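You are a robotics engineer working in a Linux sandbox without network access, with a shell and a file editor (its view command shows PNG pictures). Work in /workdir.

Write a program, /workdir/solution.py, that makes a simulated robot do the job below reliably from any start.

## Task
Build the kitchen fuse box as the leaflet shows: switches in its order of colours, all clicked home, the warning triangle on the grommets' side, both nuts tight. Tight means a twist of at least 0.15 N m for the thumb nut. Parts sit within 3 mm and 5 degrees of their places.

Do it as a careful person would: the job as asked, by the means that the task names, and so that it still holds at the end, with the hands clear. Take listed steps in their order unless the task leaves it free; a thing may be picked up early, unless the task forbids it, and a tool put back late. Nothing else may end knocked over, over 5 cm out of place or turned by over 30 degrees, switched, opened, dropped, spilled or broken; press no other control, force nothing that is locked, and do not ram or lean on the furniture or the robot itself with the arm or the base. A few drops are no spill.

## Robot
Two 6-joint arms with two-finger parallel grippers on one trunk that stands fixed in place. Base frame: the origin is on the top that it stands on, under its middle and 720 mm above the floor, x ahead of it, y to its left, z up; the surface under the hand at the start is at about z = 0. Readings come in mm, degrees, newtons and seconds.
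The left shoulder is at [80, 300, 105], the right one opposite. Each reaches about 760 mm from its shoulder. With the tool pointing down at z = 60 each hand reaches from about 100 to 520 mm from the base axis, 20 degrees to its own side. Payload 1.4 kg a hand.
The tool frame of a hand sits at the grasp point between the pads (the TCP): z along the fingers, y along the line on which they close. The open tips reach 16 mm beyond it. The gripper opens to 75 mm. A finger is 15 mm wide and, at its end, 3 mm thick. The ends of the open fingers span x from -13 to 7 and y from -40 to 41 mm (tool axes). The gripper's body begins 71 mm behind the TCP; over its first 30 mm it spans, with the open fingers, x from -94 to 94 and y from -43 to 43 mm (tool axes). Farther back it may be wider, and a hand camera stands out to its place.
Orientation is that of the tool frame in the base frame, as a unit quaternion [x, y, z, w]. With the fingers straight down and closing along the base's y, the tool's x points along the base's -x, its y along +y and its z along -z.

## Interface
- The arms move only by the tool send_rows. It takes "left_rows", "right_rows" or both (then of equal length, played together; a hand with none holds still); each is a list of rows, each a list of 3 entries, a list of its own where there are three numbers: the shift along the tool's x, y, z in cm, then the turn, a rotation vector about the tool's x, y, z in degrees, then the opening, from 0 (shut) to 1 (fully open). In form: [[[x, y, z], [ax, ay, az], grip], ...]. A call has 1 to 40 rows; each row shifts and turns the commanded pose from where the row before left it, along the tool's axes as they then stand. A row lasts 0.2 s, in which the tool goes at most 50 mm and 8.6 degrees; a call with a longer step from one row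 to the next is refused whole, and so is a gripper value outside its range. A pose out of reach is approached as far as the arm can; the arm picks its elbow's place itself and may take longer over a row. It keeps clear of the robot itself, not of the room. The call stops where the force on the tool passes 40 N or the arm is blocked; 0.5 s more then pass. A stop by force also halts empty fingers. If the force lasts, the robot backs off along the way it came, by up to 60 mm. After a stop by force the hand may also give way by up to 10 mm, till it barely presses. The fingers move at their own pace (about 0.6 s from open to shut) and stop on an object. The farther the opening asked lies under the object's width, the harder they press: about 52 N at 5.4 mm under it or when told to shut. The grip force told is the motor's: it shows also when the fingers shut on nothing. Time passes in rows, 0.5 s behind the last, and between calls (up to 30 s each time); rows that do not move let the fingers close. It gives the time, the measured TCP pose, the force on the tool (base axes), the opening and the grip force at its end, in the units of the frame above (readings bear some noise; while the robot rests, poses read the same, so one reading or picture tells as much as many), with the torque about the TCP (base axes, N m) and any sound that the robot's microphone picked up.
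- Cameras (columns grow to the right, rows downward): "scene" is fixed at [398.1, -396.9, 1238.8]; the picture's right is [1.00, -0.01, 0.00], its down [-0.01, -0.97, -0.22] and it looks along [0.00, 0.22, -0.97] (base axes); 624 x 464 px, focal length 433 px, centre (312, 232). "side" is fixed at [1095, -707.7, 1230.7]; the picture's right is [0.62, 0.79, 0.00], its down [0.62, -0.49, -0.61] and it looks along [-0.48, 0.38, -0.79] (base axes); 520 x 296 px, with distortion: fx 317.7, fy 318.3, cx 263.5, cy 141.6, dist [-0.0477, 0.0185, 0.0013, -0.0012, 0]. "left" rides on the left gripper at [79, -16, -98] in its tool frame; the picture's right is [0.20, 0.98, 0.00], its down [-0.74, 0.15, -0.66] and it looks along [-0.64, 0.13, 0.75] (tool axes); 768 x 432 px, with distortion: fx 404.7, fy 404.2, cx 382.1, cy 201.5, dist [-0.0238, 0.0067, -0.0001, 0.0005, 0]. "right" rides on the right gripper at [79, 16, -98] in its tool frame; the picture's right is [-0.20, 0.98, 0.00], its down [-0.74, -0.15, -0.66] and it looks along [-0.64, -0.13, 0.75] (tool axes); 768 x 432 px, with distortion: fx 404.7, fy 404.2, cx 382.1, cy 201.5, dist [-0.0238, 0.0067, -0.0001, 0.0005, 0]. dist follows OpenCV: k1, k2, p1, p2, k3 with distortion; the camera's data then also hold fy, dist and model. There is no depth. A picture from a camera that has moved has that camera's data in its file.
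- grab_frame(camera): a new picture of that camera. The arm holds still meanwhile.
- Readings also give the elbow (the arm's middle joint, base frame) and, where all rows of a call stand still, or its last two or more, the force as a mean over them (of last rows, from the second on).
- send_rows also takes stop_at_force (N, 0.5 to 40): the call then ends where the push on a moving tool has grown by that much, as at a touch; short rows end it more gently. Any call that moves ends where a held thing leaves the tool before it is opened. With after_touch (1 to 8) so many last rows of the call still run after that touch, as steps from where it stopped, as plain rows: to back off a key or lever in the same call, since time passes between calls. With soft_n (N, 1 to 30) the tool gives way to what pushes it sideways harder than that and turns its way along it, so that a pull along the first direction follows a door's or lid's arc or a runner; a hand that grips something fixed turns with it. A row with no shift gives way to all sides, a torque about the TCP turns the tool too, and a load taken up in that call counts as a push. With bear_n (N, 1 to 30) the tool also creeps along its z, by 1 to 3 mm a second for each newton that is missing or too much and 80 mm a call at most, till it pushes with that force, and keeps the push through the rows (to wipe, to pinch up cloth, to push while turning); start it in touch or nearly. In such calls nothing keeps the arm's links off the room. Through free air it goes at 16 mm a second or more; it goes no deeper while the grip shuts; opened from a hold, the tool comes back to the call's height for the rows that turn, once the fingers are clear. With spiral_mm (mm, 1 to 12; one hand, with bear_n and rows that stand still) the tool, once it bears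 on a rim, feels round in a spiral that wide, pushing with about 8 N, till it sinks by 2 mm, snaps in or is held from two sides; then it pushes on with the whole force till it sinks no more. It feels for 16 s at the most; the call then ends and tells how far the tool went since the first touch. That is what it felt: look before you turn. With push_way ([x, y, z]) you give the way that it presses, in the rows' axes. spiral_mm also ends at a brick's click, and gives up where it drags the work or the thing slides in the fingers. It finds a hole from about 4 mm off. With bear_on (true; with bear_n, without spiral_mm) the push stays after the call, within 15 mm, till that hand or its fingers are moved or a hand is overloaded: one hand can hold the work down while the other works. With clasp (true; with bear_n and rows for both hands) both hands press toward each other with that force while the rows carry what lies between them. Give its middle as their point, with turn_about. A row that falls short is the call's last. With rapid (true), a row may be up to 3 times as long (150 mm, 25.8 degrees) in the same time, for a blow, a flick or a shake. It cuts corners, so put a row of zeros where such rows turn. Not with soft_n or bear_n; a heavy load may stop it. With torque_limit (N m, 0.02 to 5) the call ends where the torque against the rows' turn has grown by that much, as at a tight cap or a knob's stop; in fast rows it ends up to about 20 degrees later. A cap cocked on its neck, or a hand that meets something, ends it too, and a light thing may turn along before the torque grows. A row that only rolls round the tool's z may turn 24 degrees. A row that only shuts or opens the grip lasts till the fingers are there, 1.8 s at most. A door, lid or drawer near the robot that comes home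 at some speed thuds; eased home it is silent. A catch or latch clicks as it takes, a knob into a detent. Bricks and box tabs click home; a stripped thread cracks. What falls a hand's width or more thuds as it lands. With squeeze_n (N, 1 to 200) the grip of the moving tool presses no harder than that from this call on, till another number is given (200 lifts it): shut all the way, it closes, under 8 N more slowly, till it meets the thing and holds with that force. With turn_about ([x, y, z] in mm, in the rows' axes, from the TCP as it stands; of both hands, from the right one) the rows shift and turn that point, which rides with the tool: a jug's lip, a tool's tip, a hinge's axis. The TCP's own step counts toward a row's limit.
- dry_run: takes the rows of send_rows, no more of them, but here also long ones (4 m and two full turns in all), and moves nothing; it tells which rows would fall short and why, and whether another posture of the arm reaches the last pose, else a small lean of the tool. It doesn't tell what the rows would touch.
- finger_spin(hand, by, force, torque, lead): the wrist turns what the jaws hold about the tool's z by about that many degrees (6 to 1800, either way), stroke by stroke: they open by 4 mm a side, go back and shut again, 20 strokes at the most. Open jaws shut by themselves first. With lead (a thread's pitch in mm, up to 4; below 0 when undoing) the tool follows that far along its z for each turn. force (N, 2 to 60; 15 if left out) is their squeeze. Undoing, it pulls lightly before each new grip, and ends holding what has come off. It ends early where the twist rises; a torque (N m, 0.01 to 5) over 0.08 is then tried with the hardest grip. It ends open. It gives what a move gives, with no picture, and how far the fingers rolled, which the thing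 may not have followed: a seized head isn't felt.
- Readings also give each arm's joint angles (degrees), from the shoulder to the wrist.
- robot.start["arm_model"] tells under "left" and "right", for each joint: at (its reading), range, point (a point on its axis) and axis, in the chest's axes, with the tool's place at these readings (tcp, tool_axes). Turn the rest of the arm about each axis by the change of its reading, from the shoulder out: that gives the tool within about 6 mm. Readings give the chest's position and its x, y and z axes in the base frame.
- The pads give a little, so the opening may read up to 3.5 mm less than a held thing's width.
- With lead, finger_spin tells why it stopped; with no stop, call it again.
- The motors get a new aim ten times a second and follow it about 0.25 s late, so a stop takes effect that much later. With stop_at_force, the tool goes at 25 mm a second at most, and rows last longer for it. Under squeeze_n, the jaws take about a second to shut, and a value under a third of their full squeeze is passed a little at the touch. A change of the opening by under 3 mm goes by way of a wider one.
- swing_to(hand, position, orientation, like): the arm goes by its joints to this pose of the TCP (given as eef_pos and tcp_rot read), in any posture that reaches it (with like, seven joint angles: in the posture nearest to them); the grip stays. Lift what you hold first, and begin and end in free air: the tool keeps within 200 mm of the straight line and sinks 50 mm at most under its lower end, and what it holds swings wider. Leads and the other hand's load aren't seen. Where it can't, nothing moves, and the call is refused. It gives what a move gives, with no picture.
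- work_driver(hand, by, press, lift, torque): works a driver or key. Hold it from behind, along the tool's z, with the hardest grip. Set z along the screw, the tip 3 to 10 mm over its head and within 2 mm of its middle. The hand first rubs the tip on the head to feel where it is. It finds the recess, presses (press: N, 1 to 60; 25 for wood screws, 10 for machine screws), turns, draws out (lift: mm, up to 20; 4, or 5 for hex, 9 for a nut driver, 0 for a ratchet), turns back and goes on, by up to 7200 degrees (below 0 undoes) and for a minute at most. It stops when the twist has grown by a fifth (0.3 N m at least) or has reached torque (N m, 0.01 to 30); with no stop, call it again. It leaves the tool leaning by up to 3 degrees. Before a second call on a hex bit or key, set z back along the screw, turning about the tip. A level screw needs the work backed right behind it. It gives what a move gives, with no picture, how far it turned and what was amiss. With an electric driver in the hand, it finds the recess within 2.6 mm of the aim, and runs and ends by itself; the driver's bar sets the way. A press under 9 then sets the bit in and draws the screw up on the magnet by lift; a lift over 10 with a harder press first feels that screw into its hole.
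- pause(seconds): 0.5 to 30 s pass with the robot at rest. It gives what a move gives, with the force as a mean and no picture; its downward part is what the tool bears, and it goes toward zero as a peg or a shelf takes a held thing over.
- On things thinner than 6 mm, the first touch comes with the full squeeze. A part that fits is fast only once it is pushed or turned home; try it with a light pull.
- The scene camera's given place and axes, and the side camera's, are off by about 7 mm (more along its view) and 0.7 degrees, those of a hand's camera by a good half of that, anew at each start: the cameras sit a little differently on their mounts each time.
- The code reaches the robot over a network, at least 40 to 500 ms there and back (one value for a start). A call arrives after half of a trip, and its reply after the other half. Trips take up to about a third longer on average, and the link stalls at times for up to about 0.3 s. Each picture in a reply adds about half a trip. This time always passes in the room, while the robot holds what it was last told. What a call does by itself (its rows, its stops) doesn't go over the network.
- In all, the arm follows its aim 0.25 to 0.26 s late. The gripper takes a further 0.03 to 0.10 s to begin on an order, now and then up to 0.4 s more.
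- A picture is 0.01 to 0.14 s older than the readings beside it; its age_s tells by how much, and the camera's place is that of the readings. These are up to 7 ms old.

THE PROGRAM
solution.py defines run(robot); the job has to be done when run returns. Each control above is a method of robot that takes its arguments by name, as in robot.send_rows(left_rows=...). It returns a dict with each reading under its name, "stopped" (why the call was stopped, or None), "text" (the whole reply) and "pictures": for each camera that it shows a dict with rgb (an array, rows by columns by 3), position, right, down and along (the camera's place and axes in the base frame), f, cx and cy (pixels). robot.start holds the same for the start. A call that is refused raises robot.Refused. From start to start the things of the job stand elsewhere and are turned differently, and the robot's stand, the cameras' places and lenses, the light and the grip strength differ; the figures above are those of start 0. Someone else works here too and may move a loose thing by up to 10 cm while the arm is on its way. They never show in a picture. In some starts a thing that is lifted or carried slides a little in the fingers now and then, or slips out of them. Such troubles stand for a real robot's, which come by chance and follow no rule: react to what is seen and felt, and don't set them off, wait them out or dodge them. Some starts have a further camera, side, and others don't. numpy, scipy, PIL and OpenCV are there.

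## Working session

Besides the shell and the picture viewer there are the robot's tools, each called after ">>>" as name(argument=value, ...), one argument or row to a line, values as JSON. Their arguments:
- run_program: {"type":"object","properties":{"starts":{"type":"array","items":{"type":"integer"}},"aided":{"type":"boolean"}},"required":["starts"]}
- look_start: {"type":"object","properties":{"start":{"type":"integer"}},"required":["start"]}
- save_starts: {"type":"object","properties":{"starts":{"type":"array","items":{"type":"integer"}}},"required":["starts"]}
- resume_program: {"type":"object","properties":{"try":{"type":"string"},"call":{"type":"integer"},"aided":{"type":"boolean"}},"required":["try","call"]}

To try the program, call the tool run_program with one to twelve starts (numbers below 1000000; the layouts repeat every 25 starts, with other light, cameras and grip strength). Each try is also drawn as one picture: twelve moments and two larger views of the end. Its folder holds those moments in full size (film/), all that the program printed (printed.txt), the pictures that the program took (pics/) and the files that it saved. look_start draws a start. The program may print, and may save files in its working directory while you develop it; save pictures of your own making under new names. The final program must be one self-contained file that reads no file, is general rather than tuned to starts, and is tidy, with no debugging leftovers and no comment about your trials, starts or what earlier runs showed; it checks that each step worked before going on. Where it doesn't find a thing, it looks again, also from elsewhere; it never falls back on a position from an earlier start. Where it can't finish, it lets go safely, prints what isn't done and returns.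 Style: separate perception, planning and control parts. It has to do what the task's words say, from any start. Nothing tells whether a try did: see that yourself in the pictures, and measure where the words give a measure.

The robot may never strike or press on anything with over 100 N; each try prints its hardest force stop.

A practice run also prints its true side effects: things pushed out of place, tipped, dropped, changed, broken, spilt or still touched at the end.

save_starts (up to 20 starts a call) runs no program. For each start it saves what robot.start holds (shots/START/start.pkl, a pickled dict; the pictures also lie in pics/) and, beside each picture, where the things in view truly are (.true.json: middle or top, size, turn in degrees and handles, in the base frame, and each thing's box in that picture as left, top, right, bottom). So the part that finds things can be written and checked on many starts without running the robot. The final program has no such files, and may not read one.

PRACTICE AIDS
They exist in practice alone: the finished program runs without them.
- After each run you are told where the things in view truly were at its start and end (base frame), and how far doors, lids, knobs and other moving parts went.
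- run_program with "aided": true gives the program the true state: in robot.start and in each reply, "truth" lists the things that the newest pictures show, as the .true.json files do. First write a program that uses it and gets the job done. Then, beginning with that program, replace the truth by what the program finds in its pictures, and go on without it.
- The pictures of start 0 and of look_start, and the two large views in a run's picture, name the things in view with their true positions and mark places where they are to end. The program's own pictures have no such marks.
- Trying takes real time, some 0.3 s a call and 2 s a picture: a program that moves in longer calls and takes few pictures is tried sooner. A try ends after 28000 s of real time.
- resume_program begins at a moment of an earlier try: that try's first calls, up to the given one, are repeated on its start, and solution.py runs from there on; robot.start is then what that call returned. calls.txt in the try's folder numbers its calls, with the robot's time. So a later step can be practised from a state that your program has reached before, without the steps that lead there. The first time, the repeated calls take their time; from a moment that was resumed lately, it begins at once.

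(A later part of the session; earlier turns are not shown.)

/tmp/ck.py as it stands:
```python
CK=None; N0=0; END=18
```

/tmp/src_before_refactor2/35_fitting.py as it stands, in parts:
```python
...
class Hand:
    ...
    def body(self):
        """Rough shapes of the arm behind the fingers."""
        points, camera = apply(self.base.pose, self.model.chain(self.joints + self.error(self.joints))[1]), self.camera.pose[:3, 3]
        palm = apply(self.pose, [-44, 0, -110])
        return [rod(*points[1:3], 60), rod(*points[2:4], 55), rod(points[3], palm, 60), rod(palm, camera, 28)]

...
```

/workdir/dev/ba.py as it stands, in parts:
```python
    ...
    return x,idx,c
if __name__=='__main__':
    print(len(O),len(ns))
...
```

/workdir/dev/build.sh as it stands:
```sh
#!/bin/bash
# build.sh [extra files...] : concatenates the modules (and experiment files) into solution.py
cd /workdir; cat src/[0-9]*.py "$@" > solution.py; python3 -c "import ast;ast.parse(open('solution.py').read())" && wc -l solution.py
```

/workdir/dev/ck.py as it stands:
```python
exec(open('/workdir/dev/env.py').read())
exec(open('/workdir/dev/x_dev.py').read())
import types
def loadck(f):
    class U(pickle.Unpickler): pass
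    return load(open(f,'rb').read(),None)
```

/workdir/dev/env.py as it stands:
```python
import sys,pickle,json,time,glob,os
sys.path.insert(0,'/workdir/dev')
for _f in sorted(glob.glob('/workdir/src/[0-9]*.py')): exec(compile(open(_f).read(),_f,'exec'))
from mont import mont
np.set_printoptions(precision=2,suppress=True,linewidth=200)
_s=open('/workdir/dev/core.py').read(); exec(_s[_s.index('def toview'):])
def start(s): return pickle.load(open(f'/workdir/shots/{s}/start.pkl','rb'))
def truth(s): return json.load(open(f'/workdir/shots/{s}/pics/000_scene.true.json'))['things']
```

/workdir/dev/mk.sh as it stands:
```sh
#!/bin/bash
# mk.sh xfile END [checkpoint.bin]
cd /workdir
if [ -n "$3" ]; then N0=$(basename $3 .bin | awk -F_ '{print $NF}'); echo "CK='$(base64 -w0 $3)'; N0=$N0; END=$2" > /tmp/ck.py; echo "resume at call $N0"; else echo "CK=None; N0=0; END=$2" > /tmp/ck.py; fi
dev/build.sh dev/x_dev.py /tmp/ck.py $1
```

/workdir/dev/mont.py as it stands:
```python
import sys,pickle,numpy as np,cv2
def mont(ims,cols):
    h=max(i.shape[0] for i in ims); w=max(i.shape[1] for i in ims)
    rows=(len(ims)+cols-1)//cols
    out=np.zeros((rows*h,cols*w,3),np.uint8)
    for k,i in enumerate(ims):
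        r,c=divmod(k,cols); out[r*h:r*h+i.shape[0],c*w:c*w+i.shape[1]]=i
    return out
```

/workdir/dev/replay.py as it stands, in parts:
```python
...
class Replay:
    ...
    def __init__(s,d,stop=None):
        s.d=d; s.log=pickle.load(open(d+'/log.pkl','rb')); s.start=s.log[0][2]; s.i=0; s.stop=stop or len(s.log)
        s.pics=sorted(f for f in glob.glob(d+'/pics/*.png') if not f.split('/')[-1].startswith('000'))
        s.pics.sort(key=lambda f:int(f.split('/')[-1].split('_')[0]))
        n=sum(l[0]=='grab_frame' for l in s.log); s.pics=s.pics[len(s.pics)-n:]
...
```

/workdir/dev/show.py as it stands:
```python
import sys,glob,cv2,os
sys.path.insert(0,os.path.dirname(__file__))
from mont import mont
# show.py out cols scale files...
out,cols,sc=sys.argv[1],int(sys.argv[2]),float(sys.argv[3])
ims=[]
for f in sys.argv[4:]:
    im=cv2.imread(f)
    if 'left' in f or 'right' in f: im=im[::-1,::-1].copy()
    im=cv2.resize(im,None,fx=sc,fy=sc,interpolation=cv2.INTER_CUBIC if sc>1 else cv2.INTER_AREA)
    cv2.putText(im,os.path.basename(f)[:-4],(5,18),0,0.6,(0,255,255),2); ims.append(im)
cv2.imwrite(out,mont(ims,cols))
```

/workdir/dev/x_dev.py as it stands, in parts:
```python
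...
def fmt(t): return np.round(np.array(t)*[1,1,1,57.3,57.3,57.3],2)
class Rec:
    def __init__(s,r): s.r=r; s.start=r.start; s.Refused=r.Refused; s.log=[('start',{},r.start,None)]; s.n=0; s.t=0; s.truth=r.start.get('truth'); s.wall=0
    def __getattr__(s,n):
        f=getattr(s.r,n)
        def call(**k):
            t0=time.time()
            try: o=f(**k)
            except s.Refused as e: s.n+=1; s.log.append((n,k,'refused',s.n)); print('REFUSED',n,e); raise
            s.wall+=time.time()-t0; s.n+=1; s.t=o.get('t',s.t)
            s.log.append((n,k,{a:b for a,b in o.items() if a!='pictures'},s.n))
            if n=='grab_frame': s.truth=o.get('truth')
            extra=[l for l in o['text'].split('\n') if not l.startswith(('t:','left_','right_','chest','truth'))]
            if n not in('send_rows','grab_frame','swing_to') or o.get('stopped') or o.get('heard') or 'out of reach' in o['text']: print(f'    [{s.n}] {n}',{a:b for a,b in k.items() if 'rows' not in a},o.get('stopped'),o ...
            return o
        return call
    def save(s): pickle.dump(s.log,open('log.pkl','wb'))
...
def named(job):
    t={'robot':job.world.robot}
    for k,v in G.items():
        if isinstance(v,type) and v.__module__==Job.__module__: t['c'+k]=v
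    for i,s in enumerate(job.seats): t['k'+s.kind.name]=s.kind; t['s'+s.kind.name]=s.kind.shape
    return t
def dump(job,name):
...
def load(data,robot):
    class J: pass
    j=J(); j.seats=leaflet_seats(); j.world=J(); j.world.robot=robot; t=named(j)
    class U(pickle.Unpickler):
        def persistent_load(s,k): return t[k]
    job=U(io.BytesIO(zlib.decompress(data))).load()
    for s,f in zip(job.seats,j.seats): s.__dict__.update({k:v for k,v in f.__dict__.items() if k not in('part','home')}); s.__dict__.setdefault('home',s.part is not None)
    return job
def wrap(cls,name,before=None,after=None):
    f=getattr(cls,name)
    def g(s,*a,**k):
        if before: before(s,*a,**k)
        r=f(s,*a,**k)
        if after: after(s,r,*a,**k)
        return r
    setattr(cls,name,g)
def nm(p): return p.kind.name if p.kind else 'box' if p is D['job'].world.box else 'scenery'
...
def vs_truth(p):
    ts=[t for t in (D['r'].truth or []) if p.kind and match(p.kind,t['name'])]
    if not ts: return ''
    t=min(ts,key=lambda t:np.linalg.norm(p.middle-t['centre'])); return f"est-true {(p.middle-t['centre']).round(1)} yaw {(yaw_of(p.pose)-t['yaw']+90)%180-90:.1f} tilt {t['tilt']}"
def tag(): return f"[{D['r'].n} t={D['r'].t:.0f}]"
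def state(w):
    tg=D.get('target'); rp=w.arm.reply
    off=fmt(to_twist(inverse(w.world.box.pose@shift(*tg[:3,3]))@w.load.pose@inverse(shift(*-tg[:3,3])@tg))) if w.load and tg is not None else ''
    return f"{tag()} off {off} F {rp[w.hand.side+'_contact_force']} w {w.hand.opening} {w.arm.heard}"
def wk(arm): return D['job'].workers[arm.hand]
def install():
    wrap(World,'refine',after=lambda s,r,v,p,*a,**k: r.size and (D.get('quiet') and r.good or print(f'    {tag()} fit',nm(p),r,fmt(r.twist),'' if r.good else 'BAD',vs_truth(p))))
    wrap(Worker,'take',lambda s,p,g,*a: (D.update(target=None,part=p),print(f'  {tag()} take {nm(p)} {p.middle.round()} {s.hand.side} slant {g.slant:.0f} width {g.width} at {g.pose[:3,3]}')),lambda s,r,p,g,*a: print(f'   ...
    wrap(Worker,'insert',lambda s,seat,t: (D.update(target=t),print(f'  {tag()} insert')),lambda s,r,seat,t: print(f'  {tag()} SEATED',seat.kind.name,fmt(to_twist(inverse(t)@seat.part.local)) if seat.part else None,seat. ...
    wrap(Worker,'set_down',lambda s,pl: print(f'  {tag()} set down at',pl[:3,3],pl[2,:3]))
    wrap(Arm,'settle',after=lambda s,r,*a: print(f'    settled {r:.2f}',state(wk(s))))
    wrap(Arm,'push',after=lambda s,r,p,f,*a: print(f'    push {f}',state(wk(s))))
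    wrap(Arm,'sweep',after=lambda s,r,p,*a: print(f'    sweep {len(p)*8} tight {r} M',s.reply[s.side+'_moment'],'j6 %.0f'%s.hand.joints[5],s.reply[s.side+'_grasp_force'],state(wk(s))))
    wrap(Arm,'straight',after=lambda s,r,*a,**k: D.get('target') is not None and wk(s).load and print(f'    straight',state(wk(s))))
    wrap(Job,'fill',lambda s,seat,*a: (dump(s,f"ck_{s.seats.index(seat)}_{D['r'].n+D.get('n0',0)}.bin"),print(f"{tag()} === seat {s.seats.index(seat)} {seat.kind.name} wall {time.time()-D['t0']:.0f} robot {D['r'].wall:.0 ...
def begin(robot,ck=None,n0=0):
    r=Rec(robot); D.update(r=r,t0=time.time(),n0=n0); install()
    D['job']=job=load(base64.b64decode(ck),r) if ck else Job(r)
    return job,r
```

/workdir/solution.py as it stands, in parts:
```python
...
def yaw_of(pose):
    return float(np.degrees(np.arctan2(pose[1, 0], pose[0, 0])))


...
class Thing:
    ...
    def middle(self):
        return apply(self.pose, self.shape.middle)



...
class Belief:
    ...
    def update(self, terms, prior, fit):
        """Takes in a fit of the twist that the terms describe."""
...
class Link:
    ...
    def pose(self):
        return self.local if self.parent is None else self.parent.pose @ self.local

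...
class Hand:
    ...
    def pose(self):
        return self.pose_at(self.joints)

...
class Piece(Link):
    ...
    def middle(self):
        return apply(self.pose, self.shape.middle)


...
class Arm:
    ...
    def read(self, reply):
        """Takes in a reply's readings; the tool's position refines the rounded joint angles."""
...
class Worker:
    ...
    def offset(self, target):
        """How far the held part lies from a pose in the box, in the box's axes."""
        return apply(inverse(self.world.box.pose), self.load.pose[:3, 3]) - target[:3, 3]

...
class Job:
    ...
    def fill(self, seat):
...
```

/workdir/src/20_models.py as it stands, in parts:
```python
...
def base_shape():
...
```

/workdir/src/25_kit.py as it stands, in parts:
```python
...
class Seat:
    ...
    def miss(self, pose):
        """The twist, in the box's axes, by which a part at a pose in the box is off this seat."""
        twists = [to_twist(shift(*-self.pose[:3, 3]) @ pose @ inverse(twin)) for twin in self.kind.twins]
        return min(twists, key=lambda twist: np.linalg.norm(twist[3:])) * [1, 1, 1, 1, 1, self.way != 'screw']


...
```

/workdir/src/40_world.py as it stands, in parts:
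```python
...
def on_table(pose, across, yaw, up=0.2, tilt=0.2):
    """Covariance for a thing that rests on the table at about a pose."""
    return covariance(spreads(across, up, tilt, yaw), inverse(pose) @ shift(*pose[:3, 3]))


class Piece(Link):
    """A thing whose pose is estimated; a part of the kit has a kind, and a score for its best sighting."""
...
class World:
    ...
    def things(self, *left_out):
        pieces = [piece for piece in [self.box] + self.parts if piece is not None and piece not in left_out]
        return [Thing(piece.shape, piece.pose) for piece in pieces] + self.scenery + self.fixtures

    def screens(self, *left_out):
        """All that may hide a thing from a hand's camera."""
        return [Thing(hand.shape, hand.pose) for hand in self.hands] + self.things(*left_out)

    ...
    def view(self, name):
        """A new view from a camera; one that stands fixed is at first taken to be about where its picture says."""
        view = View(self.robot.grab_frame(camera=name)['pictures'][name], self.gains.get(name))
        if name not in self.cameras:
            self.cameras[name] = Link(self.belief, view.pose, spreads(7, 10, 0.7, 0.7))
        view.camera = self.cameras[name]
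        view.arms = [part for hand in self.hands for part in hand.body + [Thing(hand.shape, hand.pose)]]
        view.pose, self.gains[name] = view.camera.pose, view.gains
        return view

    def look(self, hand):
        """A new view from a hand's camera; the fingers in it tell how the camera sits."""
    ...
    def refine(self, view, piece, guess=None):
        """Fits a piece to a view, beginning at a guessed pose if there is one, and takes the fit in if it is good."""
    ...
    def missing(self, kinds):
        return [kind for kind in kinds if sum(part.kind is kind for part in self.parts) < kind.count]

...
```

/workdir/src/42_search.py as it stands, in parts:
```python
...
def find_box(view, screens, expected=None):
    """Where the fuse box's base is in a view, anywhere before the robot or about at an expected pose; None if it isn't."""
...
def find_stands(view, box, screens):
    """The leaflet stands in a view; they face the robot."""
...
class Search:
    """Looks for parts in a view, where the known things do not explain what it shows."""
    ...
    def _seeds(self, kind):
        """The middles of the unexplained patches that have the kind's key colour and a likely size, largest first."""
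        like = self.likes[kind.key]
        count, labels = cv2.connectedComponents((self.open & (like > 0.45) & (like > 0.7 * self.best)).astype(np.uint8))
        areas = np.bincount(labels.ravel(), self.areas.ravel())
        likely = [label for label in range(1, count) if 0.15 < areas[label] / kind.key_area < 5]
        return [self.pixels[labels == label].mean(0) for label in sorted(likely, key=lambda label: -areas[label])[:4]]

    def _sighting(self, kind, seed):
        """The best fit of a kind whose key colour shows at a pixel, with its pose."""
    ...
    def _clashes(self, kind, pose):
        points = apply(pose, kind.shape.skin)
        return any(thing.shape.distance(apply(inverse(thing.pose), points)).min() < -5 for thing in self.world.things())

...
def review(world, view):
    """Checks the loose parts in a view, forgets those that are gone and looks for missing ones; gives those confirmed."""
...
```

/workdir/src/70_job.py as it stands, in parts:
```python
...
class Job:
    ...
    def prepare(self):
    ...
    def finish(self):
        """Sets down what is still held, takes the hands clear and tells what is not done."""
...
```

```bash
cd /workdir; python3 - <<'E'
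s=open('dev/x_dev.py').read()
s=s.replace("""            if n=='grab_frame': s.truth=o.get('truth')
""","""            if n=='grab_frame':
                s.truth=o.get('truth')
                for t in s.truth or []: s.seen=[u for u in s.seen if not(u['name']==t['name'] and (t['name'] not in('thumb nut','cable grommet') or np.linalg.norm(np.subtract(u['centre'],t['centre']))<15))]+[t]
""").replace("s.wall=0\n","s.wall=0; s.seen=list(s.truth or [])\n")
s=s.replace("""    for i,s in enumerate(job.seats): t['k'+s.kind.name]=s.kind; t['s'+s.kind.name]=s.kind.shape
""","""    for k in [s.kind for s in job.seats]+[s.kind.holder for s in job.seats if s.kind.holder]: t['k'+k.name]=k; t['s'+k.name]=k.shape
""")
s=s.replace("""    ts=[t for t in (D['r'].truth or []) if p.kind""","""    ts=[t for t in D['r'].seen if p.kind""")
i=s.index('def install():')
s=s[:i]+'''def install():
    def refined(s,r,v,p,*a,**k):
        if r.size and not(r.good and (D.get('quiet') or (p.parent is None and p is not D.get('part')))): print(f'    {tag()} fit',nm(p),r,fmt(r.twist),'' if r.good else 'BAD',vs_truth(p))
    wrap(World,'refine',after=refined)
    wrap(World,'add',after=lambda s,p,*a: print(f'    {tag()} ADD',nm(p),p.middle.round(),p.pose[2,:3].round(),vs_truth(p)))
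    wrap(World,'forget',lambda s,p: print(f'    {tag()} FORGET',nm(p),p.middle.round(),f'{p.score:.2f}'))
    wrap(Job,'survey',lambda s,k,n: print(f'  {tag()} survey',n,[k.name for k in s.world.missing(k)][:5]),lambda s,r,k,n: print(f'  {tag()} surveyed, missing',[k.name for k in s.world.missing(s.world.kinds)],f"wall {time.time()-D['t0']:.0f} robot {D['r'].wall:.0f}"))
    wrap(Ground,'next_target',after=lambda s,r,*a: print(f'    {tag()} target',r.mean(0).round()))
    wrap(Worker,'calibrate',after=lambda s,r: print(f'  {tag()} calibrated',s.hand.offset.value,s.world.box.pose[:3,3],f'{yaw_of(s.world.box.pose):.1f}'))
    wrap(Worker,'take',lambda s,p,g,*a: (D.update(target=None,part=p),print(f'  {tag()} take {nm(p)} {p.middle.round()} {s.hand.side} slant {g.slant:.0f} width {g.width} at {g.pose[:3,3]}')),lambda s,r,p,g,*a: print(f'  {tag()} width {s.hand.opening}'))
    wrap(Worker,'insert',lambda s,seat,t: (D.update(target=t),print(f'  {tag()} insert')),lambda s,r,seat,t: print(f'  {tag()} SEATED',seat.kind.name,seat.home,fmt(seat.miss(seat.part.local))))
    wrap(Worker,'set_down',lambda s,pl: (D.update(target=None),print(f'  {tag()} set down at',pl[:3,3],pl[2,:3])))
    wrap(Worker,'drag',lambda s,pl: print(f'  {tag()} drag to',pl[:3,3],yaw_of(pl)))
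    wrap(Worker,'inspect',after=lambda s,r,seat: print(f'  {tag()} MISS',seat.kind.name,seat.home,None if r is None else fmt(r)))
    wrap(Worker,'press',lambda s,seat,a: print(f'  {tag()} press',s.hand.side))
    wrap(Worker,'tighten',lambda s,seat,g: print(f'  {tag()} tighten',s.hand.side,f'{g.slant:.0f}'))
    wrap(Arm,'settle',after=lambda s,r,*a: print(f'    settled {r:.2f}',state(wk(s))))
    wrap(Arm,'push',after=lambda s,r,p,f,*a: print(f'    push {f}',state(wk(s))))
    wrap(Arm,'sweep',after=lambda s,r,p,*a: print(f'    sweep {len(p)} tight {r} M',s.reply[s.side+'_moment'],'j6 %.0f'%s.hand.joints[5],s.reply[s.side+'_grasp_force'],state(wk(s))))
    wrap(Job,'fill',lambda s,seat,*a: (dump(s,f"ck_{s.seats.index(seat)}_{D['r'].n+D.get('n0',0)}.bin"),print(f"{tag()} === seat {s.seats.index(seat)} {seat.kind.name} wall {time.time()-D['t0']:.0f} robot {D['r'].wall:.0f}")))
def begin(robot,ck=None,n0=0):
    r=Rec(robot); D.update(r=r,t0=time.time(),n0=n0); install()
    D['job']=job=load(base64.b64decode(ck),r) if ck else Job(r)
    return job,r
def report(job):
    for p in job.world.parts: print('  PART',nm(p),p.middle.round(),f'{p.score:.2f}',vs_truth(p))
    print('  stands',[t.pose[:2,3].round() for t in job.world.scenery],'fences',len(job.world.fences))
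def run(robot):
    job,r=begin(robot,CK,N0)
    try:
        try:
            if not CK: D['quiet']=1; job.prepare(); D['quiet']=0; report(job)
            for seat in job.seats[:END]:
                if seat not in job.done: job.fill(seat)
            dump(job,f"ck_{END}_{r.n+N0}.bin")
        except Trouble as trouble: print(f'Stopped, as {trouble}.')
        if END>=18: job.finish()
    except Exception: traceback.print_exc(file=sys.stdout)
    finally: print(tag(),f"wall {time.time()-D['t0']:.0f} robot {D['r'].wall:.0f}"); r.save()
'''
open('dev/x_dev.py','w').write(s)
open('dev/mk.sh','w').write('''#!/bin/bash
# mk.sh END [checkpoint.bin]
cd /workdir
if [ -n "$2" ]; then N0=$(basename $2 .bin | awk -F_ '{print $NF}'); echo "CK='$(base64 -w0 $2)'; N0=$N0; END=$1" > /tmp/ck.py; echo "resume at call $N0"; else echo "CK=None; N0=0; END=$1" > /tmp/ck.py; fi
dev/build.sh dev/x_dev.py /tmp/ck.py
''')
E
dev/mk.sh 0; python3 -m pyflakes solution.py 2>/dev/null | head
```

```text
2828 solution.py
```

>>> run_program(
  starts=[0],
  aided=true,
)

```text
start 0: the program ran to its end; ended at 373 s after 126 calls; force stops 0; side effects: none; picture: runs/026_start0/film.png
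truly, at the start (base frame, mm): busbar comb middle [97.0, 127.0, 5.0], turned -54.0 degrees; cable grommet middle [178.0, -248.0, 10.0], turned 167.0 degrees; cable grommet middle [187.0, -358.0, 10.0], turned -32.0 degrees; fuse box cover middle [623.0, -469.0, 34.0], turned -174.0 degrees; red main switch middle [589.0, 159.0, 41.0], turned 19.0 degrees; surge protector base middle [449.0, 232.0, 29.0], turned 143.0 degrees; black leakage switch middle [173.0, 314.0, 41.0], turned 157.0 degrees; purple hob breaker middle [355.0, 99.0, 41.0], turned -87.0 degrees; blue oven breaker middle [298.0, -12.0, 41.0], turned -87.0 degrees; yellow socket breaker middle [361.0, 213.0, 41.0], turned -119.0 degrees; orange fridge breaker middle [349.0, 48.0, 41.0], turned -86.0 degrees; green light breaker middle [397.0, 149.0, 41.0], turned -86.0 degrees; surge cartridge middle [237.0, 179.0, 12.0], turned 174.0 degrees; blue neutral bar middle [305.0, -387.0, 12.0], turned -61.0 degrees; green earth bar middle [526.0, 287.0, 12.0], turned -115.0 degrees; clear window middle [388.0, -568.0, 9.0], turned -18.0 degrees
truly, at the end (base frame, mm): busbar comb middle [97.0, 127.0, 5.0], turned -54.0 degrees; cable grommet middle [178.0, -248.0, 10.0], turned 167.0 degrees; cable grommet middle [187.0, -358.0, 10.0], turned -32.0 degrees; fuse box cover middle [623.0, -469.0, 34.0], turned -174.0 degrees; red main switch middle [589.0, 159.0, 41.0], turned 19.0 degrees; surge protector base middle [449.0, 232.0, 29.0], turned 143.0 degrees; black leakage switch middle [173.0, 314.0, 41.0], turned 157.0 degrees; purple hob breaker middle [355.0, 99.0, 41.0], turned -87.0 degrees; blue oven breaker middle [298.0, -12.0, 41.0], turned -87.0 degrees; yellow socket breaker middle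 [361.0, 213.0, 41.0], turned -119.0 degrees; orange fridge breaker middle [349.0, 48.0, 41.0], turned -86.0 degrees; green light breaker middle [397.0, 149.0, 41.0], turned -86.0 degrees; surge cartridge middle [237.0, 179.0, 12.0], turned 174.0 degrees; blue neutral bar middle [305.0, -387.0, 12.0], turned -61.0 degrees; green earth bar middle [526.0, 287.0, 12.0], turned -115.0 degrees; clear window middle [388.0, -568.0, 9.0], turned -18.0 degrees
62] target [689. 113.  15.]
    [93 t=278] target [685. 110.  15.]
    [96 t=282] ADD green breaker [395. 147.  40.] [0. 0. 1.] est-true [-2.3 -2.1 -1.2] yaw 1.2 tilt 0
    [96 t=282] ADD red main switch [587. 157.  40.] [0. 0. 1.] est-true [-2.1 -1.7 -1.2] yaw 0.3 tilt 0
    [96 t=282] ADD green earth bar [523. 286.  11.] [0. 0. 1.] est-true [-2.9 -0.7 -0.8] yaw 0.6 tilt 0
    [96 t=282] target [534. 423.  15.]
    [99 t=298] target [498. 428.  15.]
    [102 t=303] target [404. 428.  15.]
    [105 t=315] target [-12. 385.  15.]
    [106 t=315] target [ 18. 401.  15.]
    [107 t=315] target [ 76. 434.  15.]
    [108 t=315] target [ 67. 427.  15.]
    [109 t=315] target [ -26. -237.   15.]
    [112 t=354] target [  -4. -254.   15.]
    [113 t=354] target [  59. -436.   15.]
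    [114 t=354] target [ 312. -731.   15.]
    [117 t=360] target [ 437. -741.   15.]
    [120 t=365] target [ 525. -745.   15.]
    [123 t=369] target [ 633. -752.   15.]
  [126 t=373] surveyed, missing ['blue breaker', 'comb holder'] wall 385 robot 222
  PART fuse box cover [ 622. -465.   34.] 1.81 est-true [-0.8  3.7 -0.4] yaw 0.3 tilt 0
  PART blue neutral bar [ 304. -386.   11.] 1.23 est-true [-0.7  1.3 -0.9] yaw 0.1 tilt 0
  PART clear window [ 389. -567.    7.] 1.91 est-true [ 0.8  1.5 -2.3] yaw 0.0 tilt 0
  PART thumb nut [ 177. -437.    9.] 1.72 
  PART cable grommet [ 187. -356.   10.] 1.65 est-true [0.  2.2 0.2] yaw 0.1 tilt 0
  PART thumb nut [ 186. -521.    9.] 1.49 
  PART black leakage switch [170. 311.  40.] 1.73 est-true [-3.  -2.7 -1.3] yaw -0.4 tilt 0
  PART purple breaker [353.  96.  40.] 1.53 est-true [-2.5 -2.9 -1.2] yaw 0.3 tilt 0
  PART yellow breaker [358. 211.  40.] 1.67 est-true [-3.  -2.2 -1.3] yaw -0.4 tilt 0
  PART orange breaker [347.  44.  40.] 1.67 est-true [-2.  -3.8 -1.1] yaw -0.0 tilt 0
  PART cable grommet [ 175. -254.   10.] 1.44 est-true [-2.9 -6.4  0.2] yaw 5.8 tilt 0
  PART surge protector base [446. 230.  29.] 1.62 est-true [-3.  -2.5 -0.4] yaw -0.4 tilt 0
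  PART surge cartridge [233. 176.  12.] 1.76 est-true [-3.6 -3.3  0. ] yaw 0.9 tilt 0
  PART busbar comb [ 94. 124.   5.] 1.37 est-true [-3.  -3.2 -0.2] yaw 0.6 tilt 90
  PART green breaker [394. 147.  40.] 1.55 est-true [-2.9 -1.8 -1.2] yaw 1.1 tilt 0
  PART red main switch [586. 157.  40.] 1.69 est-true [-2.9 -1.8 -1.1] yaw 0.6 tilt 0
  PART green earth bar [523. 285.  11.] 1.35 est-true [-3.5 -1.8 -1. ] yaw 0.2 tilt 0
  stands [array([ 436., -133.])] fences 29
[126 t=373] wall 385 robot 222
```

```bash
cd /workdir; head -70 runs/026_start0/printed.txt | cut -c1-170; ls runs/026_start0/pics/*.png | wc -l
```

```text
  [16 t=36] calibrated [-0.73 -0.47 -1.04  0.32 -1.24 -4.33] [ 329.82 -182.81    2.57] -89.9
  [27 t=66] calibrated [-0.47  0.45 -1.29 -2.08 -0.51  1.92] [ 327.78 -181.82    2.57] -90.0
  [30 t=73] survey 36 ['blue neutral bar', 'green earth bar', 'cable grommet', 'red main switch', 'surge protector base']
    [31 t=73] target [334.  66.  15.]
    [34 t=81] target [370. 149.  15.]
    [39 t=96] target [377. 198.  15.]
    [42 t=100] target [397. 215.  15.]
    [45 t=105] target [577. 186.  15.]
    [48 t=110] target [560. 196.  15.]
    [51 t=114] target [ 673. -435.   15.]
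    [56 t=130] target [ 618. -456.   15.]
    [59 t=134] ADD fuse box cover [ 622. -465.   34.] [0. 0. 1.] est-true [-1.2  3.6 -0.2] yaw 0.2 tilt 0
    [59 t=134] target [ 368. -581.   15.]
    [62 t=152] ADD blue neutral bar [ 304. -385.   11.] [0. 0. 1.] est-true [-1.5  2.2 -0.8] yaw 0.3 tilt 0
    [62 t=152] ADD clear window [ 386. -566.    6.] [0. 0. 1.] est-true [-1.7  1.7 -2.5] yaw -0.1 tilt 0
    [62 t=152] target [ 127. -544.   15.]
    [66 t=169] ADD thumb nut [ 176. -437.    9.] [0. 0. 1.] 
    [66 t=169] ADD cable grommet [ 187. -355.   10.] [0. 0. 1.] est-true [-0.3  2.9  0.2] yaw 0.1 tilt 0
    [66 t=169] ADD thumb nut [ 185. -521.    9.] [0. 0. 1.] 
    [66 t=169] ADD cable grommet [ 174. -441.   16.] [-1.  0.  0.] est-true [-12.8 -82.9   5.9] yaw -10.2 tilt 0
    [66 t=169] target [ -22. -329.   15.]
    [67 t=169] target [ -23. -253.   15.]
    [68 t=169] target [165. 323.  15.]
    [71 t=187] target [173. 340.  15.]
    [72 t=187] target [203. 401.  15.]
    [75 t=193] ADD green earth bar [525. 285.   7.] [0. 1. 0.] est-true [-0.7 -2.3 -5. ] yaw 11.8 tilt 0
    [75 t=193] ADD black leakage switch [169. 311.  40.] [0. 0. 1.] est-true [-3.5 -2.8 -1.2] yaw 0.3 tilt 0
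    [75 t=193] target [239. 155.  15.]
    [78 t=219] target [331.  73.  15.]
    [81 t=224] fit green earth bar edges 0.31 of 148, colours 0.42 [ 1.2   0.57  3.79 -0.07 -1.07  0.05] BAD est-true [-3.6 -2.3 -5. ] yaw 0.4 tilt 0
    [81 t=224] fit green earth bar edges 0.30 of 150, colours 0.43 [ 1.49  0.44  3.91 -0.03 -1.61  0.03] BAD est-true [-3.6 -2.3 -5. ] yaw 0.4 tilt 0
    [81 t=224] FORGET green earth bar [522. 285.   7.] 1.70
    [81 t=224] target [322.  82.  15.]
    [84 t=229] ADD purple breaker [353.  95.  40.] [0. 0. 1.] est-true [-1.8 -3.7 -1.2] yaw 0.3 tilt 0
    [84 t=229] ADD yellow breaker [359. 211.  40.] [0. 0. 1.] est-true [-2.5 -2.3 -1.2] yaw -0.5 tilt 0
    [84 t=229] ADD orange breaker [347.  44.  40.] [0. 0. 1.] est-true [-2.2 -3.8 -1.2] yaw -0.2 tilt 0
    [84 t=229] FORGET cable grommet [ 176. -440.   16.] 1.23
    [84 t=229] ADD cable grommet [ 175. -251.   10.] [0. 0. 1.] est-true [-2.9 -3.4  0.2] yaw 7.1 tilt 0
    [84 t=229] ADD surge protector base [447. 229.  28.] [0. 0. 1.] est-true [-1.7 -2.9 -0.5] yaw -0.3 tilt 0
    [84 t=229] target [121. 117.  15.]
    [87 t=257] target [143. 114.  15.]
    [90 t=262] ADD surge cartridge [233. 176.  12.] [0. 0. 1.] est-true [-3.6 -3.4  0. ] yaw 0.4 tilt 0
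    [90 t=262] ADD busbar comb [ 94. 124.   5.] [0. 1. 0.] est-true [-3.2 -3.4 -0.2] yaw 0.5 tilt 90
    [90 t=262] target [689. 113.  15.]
    [93 t=278] target [685. 110.  15.]
    [96 t=282] ADD green breaker [395. 147.  40.] [0. 0. 1.] est-true [-2.3 -2.1 -1.2] yaw 1.2 tilt 0
    [96 t=282] ADD red main switch [587. 157.  40.] [0. 0. 1.] est-true [-2.1 -1.7 -1.2] yaw 0.3 tilt 0
    [96 t=282] ADD green earth bar [523. 286.  11.] [0. 0. 1.] est-true [-2.9 -0.7 -0.8] yaw 0.6 tilt 0
    [96 t=282] target [534. 423.  15.]
    [99 t=298] target [498. 428.  15.]
    [102 t=303] target [404. 428.  15.]
    [105 t=315] target [-12. 385.  15.]
    [106 t=315] target [ 18. 401.  15.]
    [107 t=315] target [ 76. 434.  15.]
    [108 t=315] target [ 67. 427.  15.]
    [109 t=315] target [ -26. -237.   15.]
    [112 t=354] target [  -4. -254.   15.]
    [113 t=354] target [  59. -436.   15.]
    [114 t=354] target [ 312. -731.   15.]
    [117 t=360] target [ 437. -741.   15.]
    [120 t=365] target [ 525. -745.   15.]
    [123 t=369] target [ 633. -752.   15.]
  [126 t=373] surveyed, missing ['blue breaker', 'comb holder'] wall 385 robot 222
  PART fuse box cover [ 622. -465.   34.] 1.81 est-true [-0.8  3.7 -0.4] yaw 0.3 tilt 0
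  PART blue neutral bar [ 304. -386.   11.] 1.23 est-true [-0.7  1.3 -0.9] yaw 0.1 tilt 0
  PART clear window [ 389. -567.    7.] 1.91 est-true [ 0.8  1.5 -2.3] yaw 0.0 tilt 0
  PART thumb nut [ 177. -437.    9.] 1.72 
  PART cable grommet [ 187. -356.   10.] 1.65 est-true [0.  2.2 0.2] yaw 0.1 tilt 0
  PART thumb nut [ 186. -521.    9.] 1.49 
  PART black leakage switch [170. 311.  40.] 1.73 est-true [-3.  -2.7 -1.3] yaw -0.4 tilt 0
49
```

```bash
cd /workdir; python3 dev/show.py view/a.png 6 0.42 $(ls runs/026_start0/pics/*.png | grep -v 000_ | sort -t/ -k4 -n)
```

```text
(no output)
```

View /workdir/view/a.png

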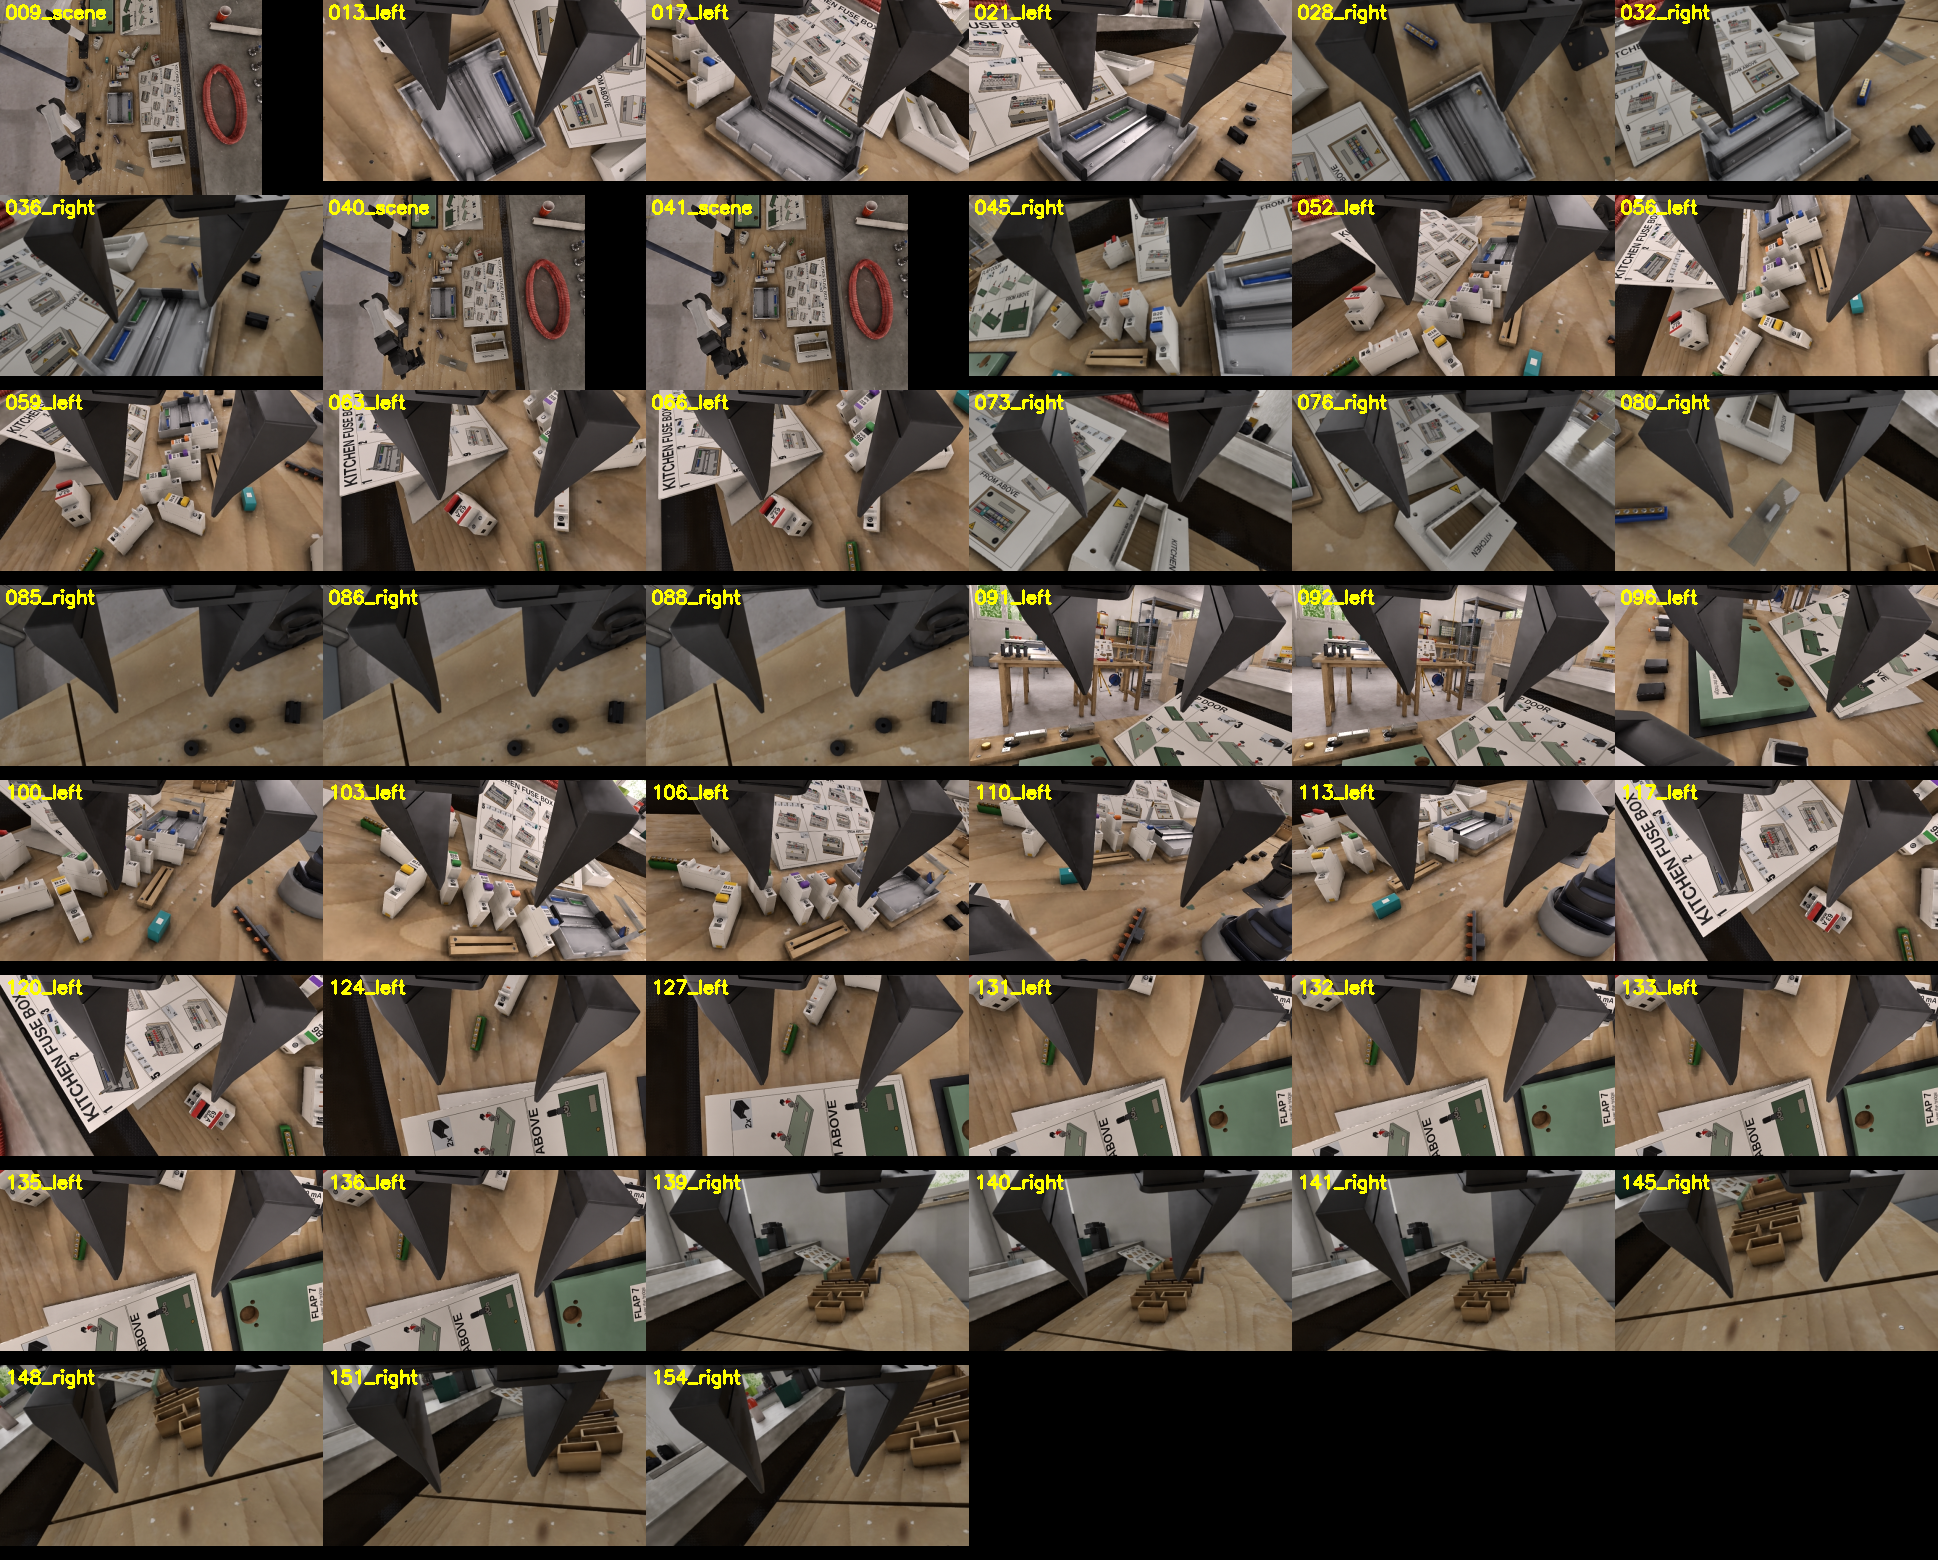

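```bash
cd /workdir; export OMP_NUM_THREADS=1 OPENBLAS_NUM_THREADS=1; cat > dev/pr.py <<'E'
"""pr.py RUN.. : perception-only replay of a survey run"""
exec(open('/workdir/dev/ck.py').read())
class Log:
    Refused=Exception
    def __init__(s,d):
        s.log=pickle.load(open(d+'/log.pkl','rb')); s.start=s.log[0][2]; s.n=0; s.t=0; s.wall=0; s.seen=list(s.start.get('truth') or [])
        pics=sorted((f for f in glob.glob(d+'/pics/*.png') if not f.split('/')[-1].startswith('000')),key=lambda f:int(f.split('/')[-1].split('_')[0]))
        s.pics=dict(zip([i for i,l in enumerate(s.log) if l[0]=='grab_frame'],pics))
        for l in s.log[1:]:
            for t in (l[2].get('truth') or []) if l[0]=='grab_frame' else []:
                if not any(u['name']==t['name'] and (t['name'] not in('thumb nut','cable grommet') or np.linalg.norm(np.subtract(u['centre'],t['centre']))<15) for u in s.seen): s.seen.append(t)
    def swing_to(s,**k): return s.start
    def grab_frame(s,camera):
        assert camera in s.pics[s.n]
        return {'pictures':{camera:dict(s.start['pictures'][camera],rgb=cv2.imread(s.pics[s.n])[:,:,::-1])}}
def views(d):
    """yields (job, view) for each survey view"""
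    r=Log(d); job=Job(r); D.update(r=r,job=job,t0=time.time(),quiet=1); w=job.world; scenes=0
    for i,(m,a,o,_) in enumerate(r.log):
        r.n=i
        if i==0 or o=='refused': continue
        if m!='grab_frame':
            side=a.get('hand') or ('left' if 'left_rows' in a else 'right'); job.workers[w.hands[side=='right']].arm.read(o); continue
        c=a['camera']
        if c=='scene':
            scenes+=1; v=w.view(c)
            if scenes==1:
                p=find_box(v,v.arms+w.fixtures); w.box=Piece(w.belief,base_shape(),p,on_table(p,30,5)); w.refine(v,w.box)
            elif scenes==2: w.refine(v,w.box); w.scenery=find_stands(v,w.box.pose,v.arms+w.things())
            if scenes>1: yield job,v
            continue
        v=w.look(w.hands[c=='right'])
        if scenes<2:
            g=find_box(v,w.screens(w.box),w.box.pose)
            if g is not None: w.refine(v,w.box,g)
        else:
            w.refine(v,w.box); v.file=r.pics[i]; yield job,v
if __name__=='__main__':
    install()
    for d in sys.argv[1:]:
        k=0
        for job,v in views(d):
            if hasattr(v,'file'):
                t0=time.time(); k+=1; review(job.world,v); print(k,v.file[-14:],f'{time.time()-t0:.1f}s')
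                if not job.world.missing(job.kinds): break
        report(job); print('missing',[k.name for k in job.world.missing(job.world.kinds)])
E
cat > /tmp/t.py <<'E'
__name__='x'
exec(open('/workdir/dev/pr.py').read())
k=0
for job,v in views('runs/026_start0'):
    if not hasattr(v,'file'): continue
    k+=1; S=Search(job.world,v); print(v.file,v.pose[:3,3],S.open.mean(),v.gains)
    for kind in job.world.kinds:
        for seed in S._seeds(kind):
            t0=time.time(); f,p=S._sighting(kind,seed)
            print('   ',kind.name,seed,f,None if p is None else (p[:3,3],S._clashes(kind,p)),f'{time.time()-t0:.1f}')
    if k==2: break
E
python3 /tmp/t.py
```

```text
runs/026_start0/pics/045_right.png [170.52 -84.2  244.17] 0.0 [1.67 1.63 1.65]
runs/026_start0/pics/052_left.png [247.48 332.78 245.65] 0.0 [1.35 1.38 1.4 ]
```

```bash
cd /workdir; export OMP_NUM_THREADS=1 OPENBLAS_NUM_THREADS=1; sed -i 's/rod(palm, camera, 28)\]/rod(palm, camera + 0.2 * (camera - palm), 28)]/' src/35_fitting.py; python3 /tmp/t.py
```

```text
runs/026_start0/pics/045_right.png [170.52 -84.2  244.17] 0.2815212673611111 [1.67 1.63 1.65]
    cable grommet [679.41  28.55] edges 0.00 of 0, colours 0.00 None 1.0
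    cable grommet [520.64 162.45] edges 0.00 of 0, colours 0.00 None 0.7
    surge protector base [410.16 152.7 ] edges 0.00 of 0, colours 0.00 None 1.5
    surge protector base [535.62 133.6 ] edges 0.36 of 140, colours 0.95 (array([401.75, 250.97,   8.89]), False) 1.4
    surge protector base [296.16  83.8 ] edges 0.44 of 268, colours 0.83 (array([296.37, -13.88,   0.76]), False) 1.5
    surge protector base [408.26 278.37] edges 0.46 of 186, colours 1.00 (array([586.56, 209.28,  10.28]), False) 1.9
    black leakage switch [679.41  28.55] edges 0.00 of 0, colours 0.00 None 2.2
    black leakage switch [520.64 162.45] edges 0.50 of 118, colours 0.90 (array([353.55, 199.67,  20.21]), False) 1.8
    purple breaker [457.8 172.3] edges 0.59 of 263, colours 0.89 (array([354.07,  97.29,  -0.98]), False) 1.7
    blue breaker [322.83 116.96] edges 0.57 of 288, colours 0.90 (array([296.52, -13.84,   0.18]), False) 1.9
    yellow breaker [564.67 160.83] edges 0.43 of 101, colours 0.84 (array([375.65, 245.79,   9.94]), False) 1.7
    orange breaker [398.76 176.76] edges 0.64 of 263, colours 0.89 (array([348.09,  46.  ,  -0.18]), False) 1.7
    green breaker [485.07 223.  ] edges 0.59 of 239, colours 0.86 (array([395.91, 147.1 ,  -0.87]), False) 1.9
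    green breaker [484.  203.5] edges 0.60 of 239, colours 0.86 (array([397.08, 148.25,  -1.65]), False) 1.8
    busbar comb [673.32  39.45] edges 0.00 of 0, colours 0.00 None 0.7
    surge cartridge [546.6   5.6] edges 0.99 of 34, colours 0.95 (array([234.77, 175.04,  -0.37]), False) 0.9
    fuse box cover [564.67 160.83] edges 0.00 of 0, colours 0.00 None 0.9
    thumb nut [679.41  28.55] edges 0.00 of 0, colours 0.00 None 0.1
    thumb nut [520.64 162.45] edges 0.00 of 0, colours 0.00 None 0.0
    clear window [460.65 170.47] edges 0.27 of 213, colours 0.80 (array([375.01, 150.48,  -3.57]), False) 0.5
    clear window [608.78 123.96] edges 0.28 of 293, colours 0.69 (array([352.24, 400.08,  -5.58]), False) 0.4
    clear window [538.43 160.22] edges 0.00 of 0, colours 0.00 None 0.4
    clear window [383.09 136.43] edges 0.00 of 0, colours 0.00 None 0.5
runs/026_start0/pics/052_left.png [247.48 332.78 245.65] 0.4573838975694444 [1.35 1.38 1.4 ]
    green earth bar [637.16  16.23] edges 0.55 of 166, colours 0.74 (array([523.41, 286.42,  -1.01]), False) 1.1
    surge protector base [369.19 136.54] edges 0.00 of 0, colours 0.00 None 1.3
    surge protector base [595.77 157.43] edges 0.30 of 194, colours 0.96 (array([602.77, 155.56,   8.23]), False) 1.4
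    surge protector base [537.29  57.39] edges 0.75 of 223, colours 0.96 (array([448.03, 229.45,  -1.29]), False) 1.3
    purple breaker [330.57 207.57] edges 0.63 of 289, colours 0.92 (array([353.21,  95.37,  -1.31]), False) 1.7
    yellow breaker [414.44  84.06] edges 0.51 of 264, colours 0.87 (array([358.22, 212.04,  -1.55]), False) 1.6
    yellow breaker [440.41 111.47] edges 0.51 of 264, colours 0.87 (array([357.91, 212.23,  -1.28]), False) 1.8
    surge cartridge [193.82  27.73] edges 0.71 of 72, colours 0.97 (array([234.41, 177.44,  -1.38]), False) 1.3
    fuse box cover [414.44  84.06] edges 0.00 of 0, colours 0.00 None 0.7
    clear window [615.76 162.83] edges 0.00 of 0, colours 0.00 None 0.4
    clear window [530.51  83.92] edges 0.00 of 0, colours 0.00 None 0.4
    clear window [393.69  45.42] edges 0.00 of 0, colours 0.00 None 0.4
    clear window [498.48  45.67] edges 0.00 of 0, colours 0.00 None 0.4
```

```bash
cd /workdir; export OMP_NUM_THREADS=1 OPENBLAS_NUM_THREADS=1; python3 -m cProfile -s cumtime /tmp/t.py | grep -A32 "Ordered by" | cut -c1-150
```

```text
   Ordered by: cumulative time

   ncalls  tottime  percall  cumtime  percall filename:lineno(function)
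    433/1    0.025    0.000   43.283   43.283 {built-in method builtins.exec}
        1    0.003    0.003   43.283   43.283 t.py:1(<module>)
       36    0.053    0.001   28.523    0.792 42_search.py:87(_sighting)
       98    1.569    0.016   20.667    0.211 30_views.py:197(template_search)
      119    2.960    0.025   16.085    0.135 35_fitting.py:75(align)
       43    0.001    0.000   13.901    0.323 42_search.py:18(best_fit)
6100/1997    0.007    0.000   13.098    0.007 {built-in method builtins.max}
      100    0.022    0.000   13.092    0.131 42_search.py:20(fitted)
        5    0.005    0.001   12.686    2.537 <string>:16(views)
     4784    6.774    0.001   11.485    0.002 10_geometry.py:198(cast)
      356    0.246    0.001    7.514    0.021 30_views.py:108(__init__)
     8664    7.093    0.001    7.093    0.001 {matchTemplate}
        7    0.001    0.000    6.386    0.912 42_search.py:28(find_box)
   184407    4.978    0.000    4.978    0.000 {method 'reduce' of 'numpy.ufunc' objects}
      629    0.729    0.001    4.673    0.007 30_views.py:82(cast)
     1299    0.267    0.000    3.210    0.002 35_fitting.py:62(descend)
    63/38    0.001    0.000    3.203    0.084 functools.py:1009(__get__)
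       63    0.009    0.000    3.176    0.050 __init__.py:1(<module>)
       25    0.462    0.018    3.086    0.123 10_geometry.py:156(edges)
    63553    2.076    0.000    2.899    0.000 _index_tricks_impl.py:344(__getitem__)
       10    0.002    0.000    2.073    0.207 40_world.py:75(refine)
    43892    0.069    0.000    1.779    0.000 {method 'max' of 'numpy.ndarray' objects}
        1    0.000    0.000    1.753    1.753 70_job.py:12(__init__)
    43892    0.035    0.000    1.710    0.000 _methods.py:41(_amax)
        1    0.001    0.001    1.687    1.687 25_kit.py:167(leaflet_seats)
    38935    0.048    0.000    1.500    0.000 {method 'min' of 'numpy.ndarray' objects}
        8    0.001    0.000    1.471    0.184 40_world.py:63(look)
    16104    0.200    0.000    1.457    0.000 10_geometry.py:7(turn)
    38935    0.025    0.000    1.452    0.000 _methods.py:45(_amin)
      356    0.254    0.001    1.297    0.004 30_views.py:148(_measure)
```

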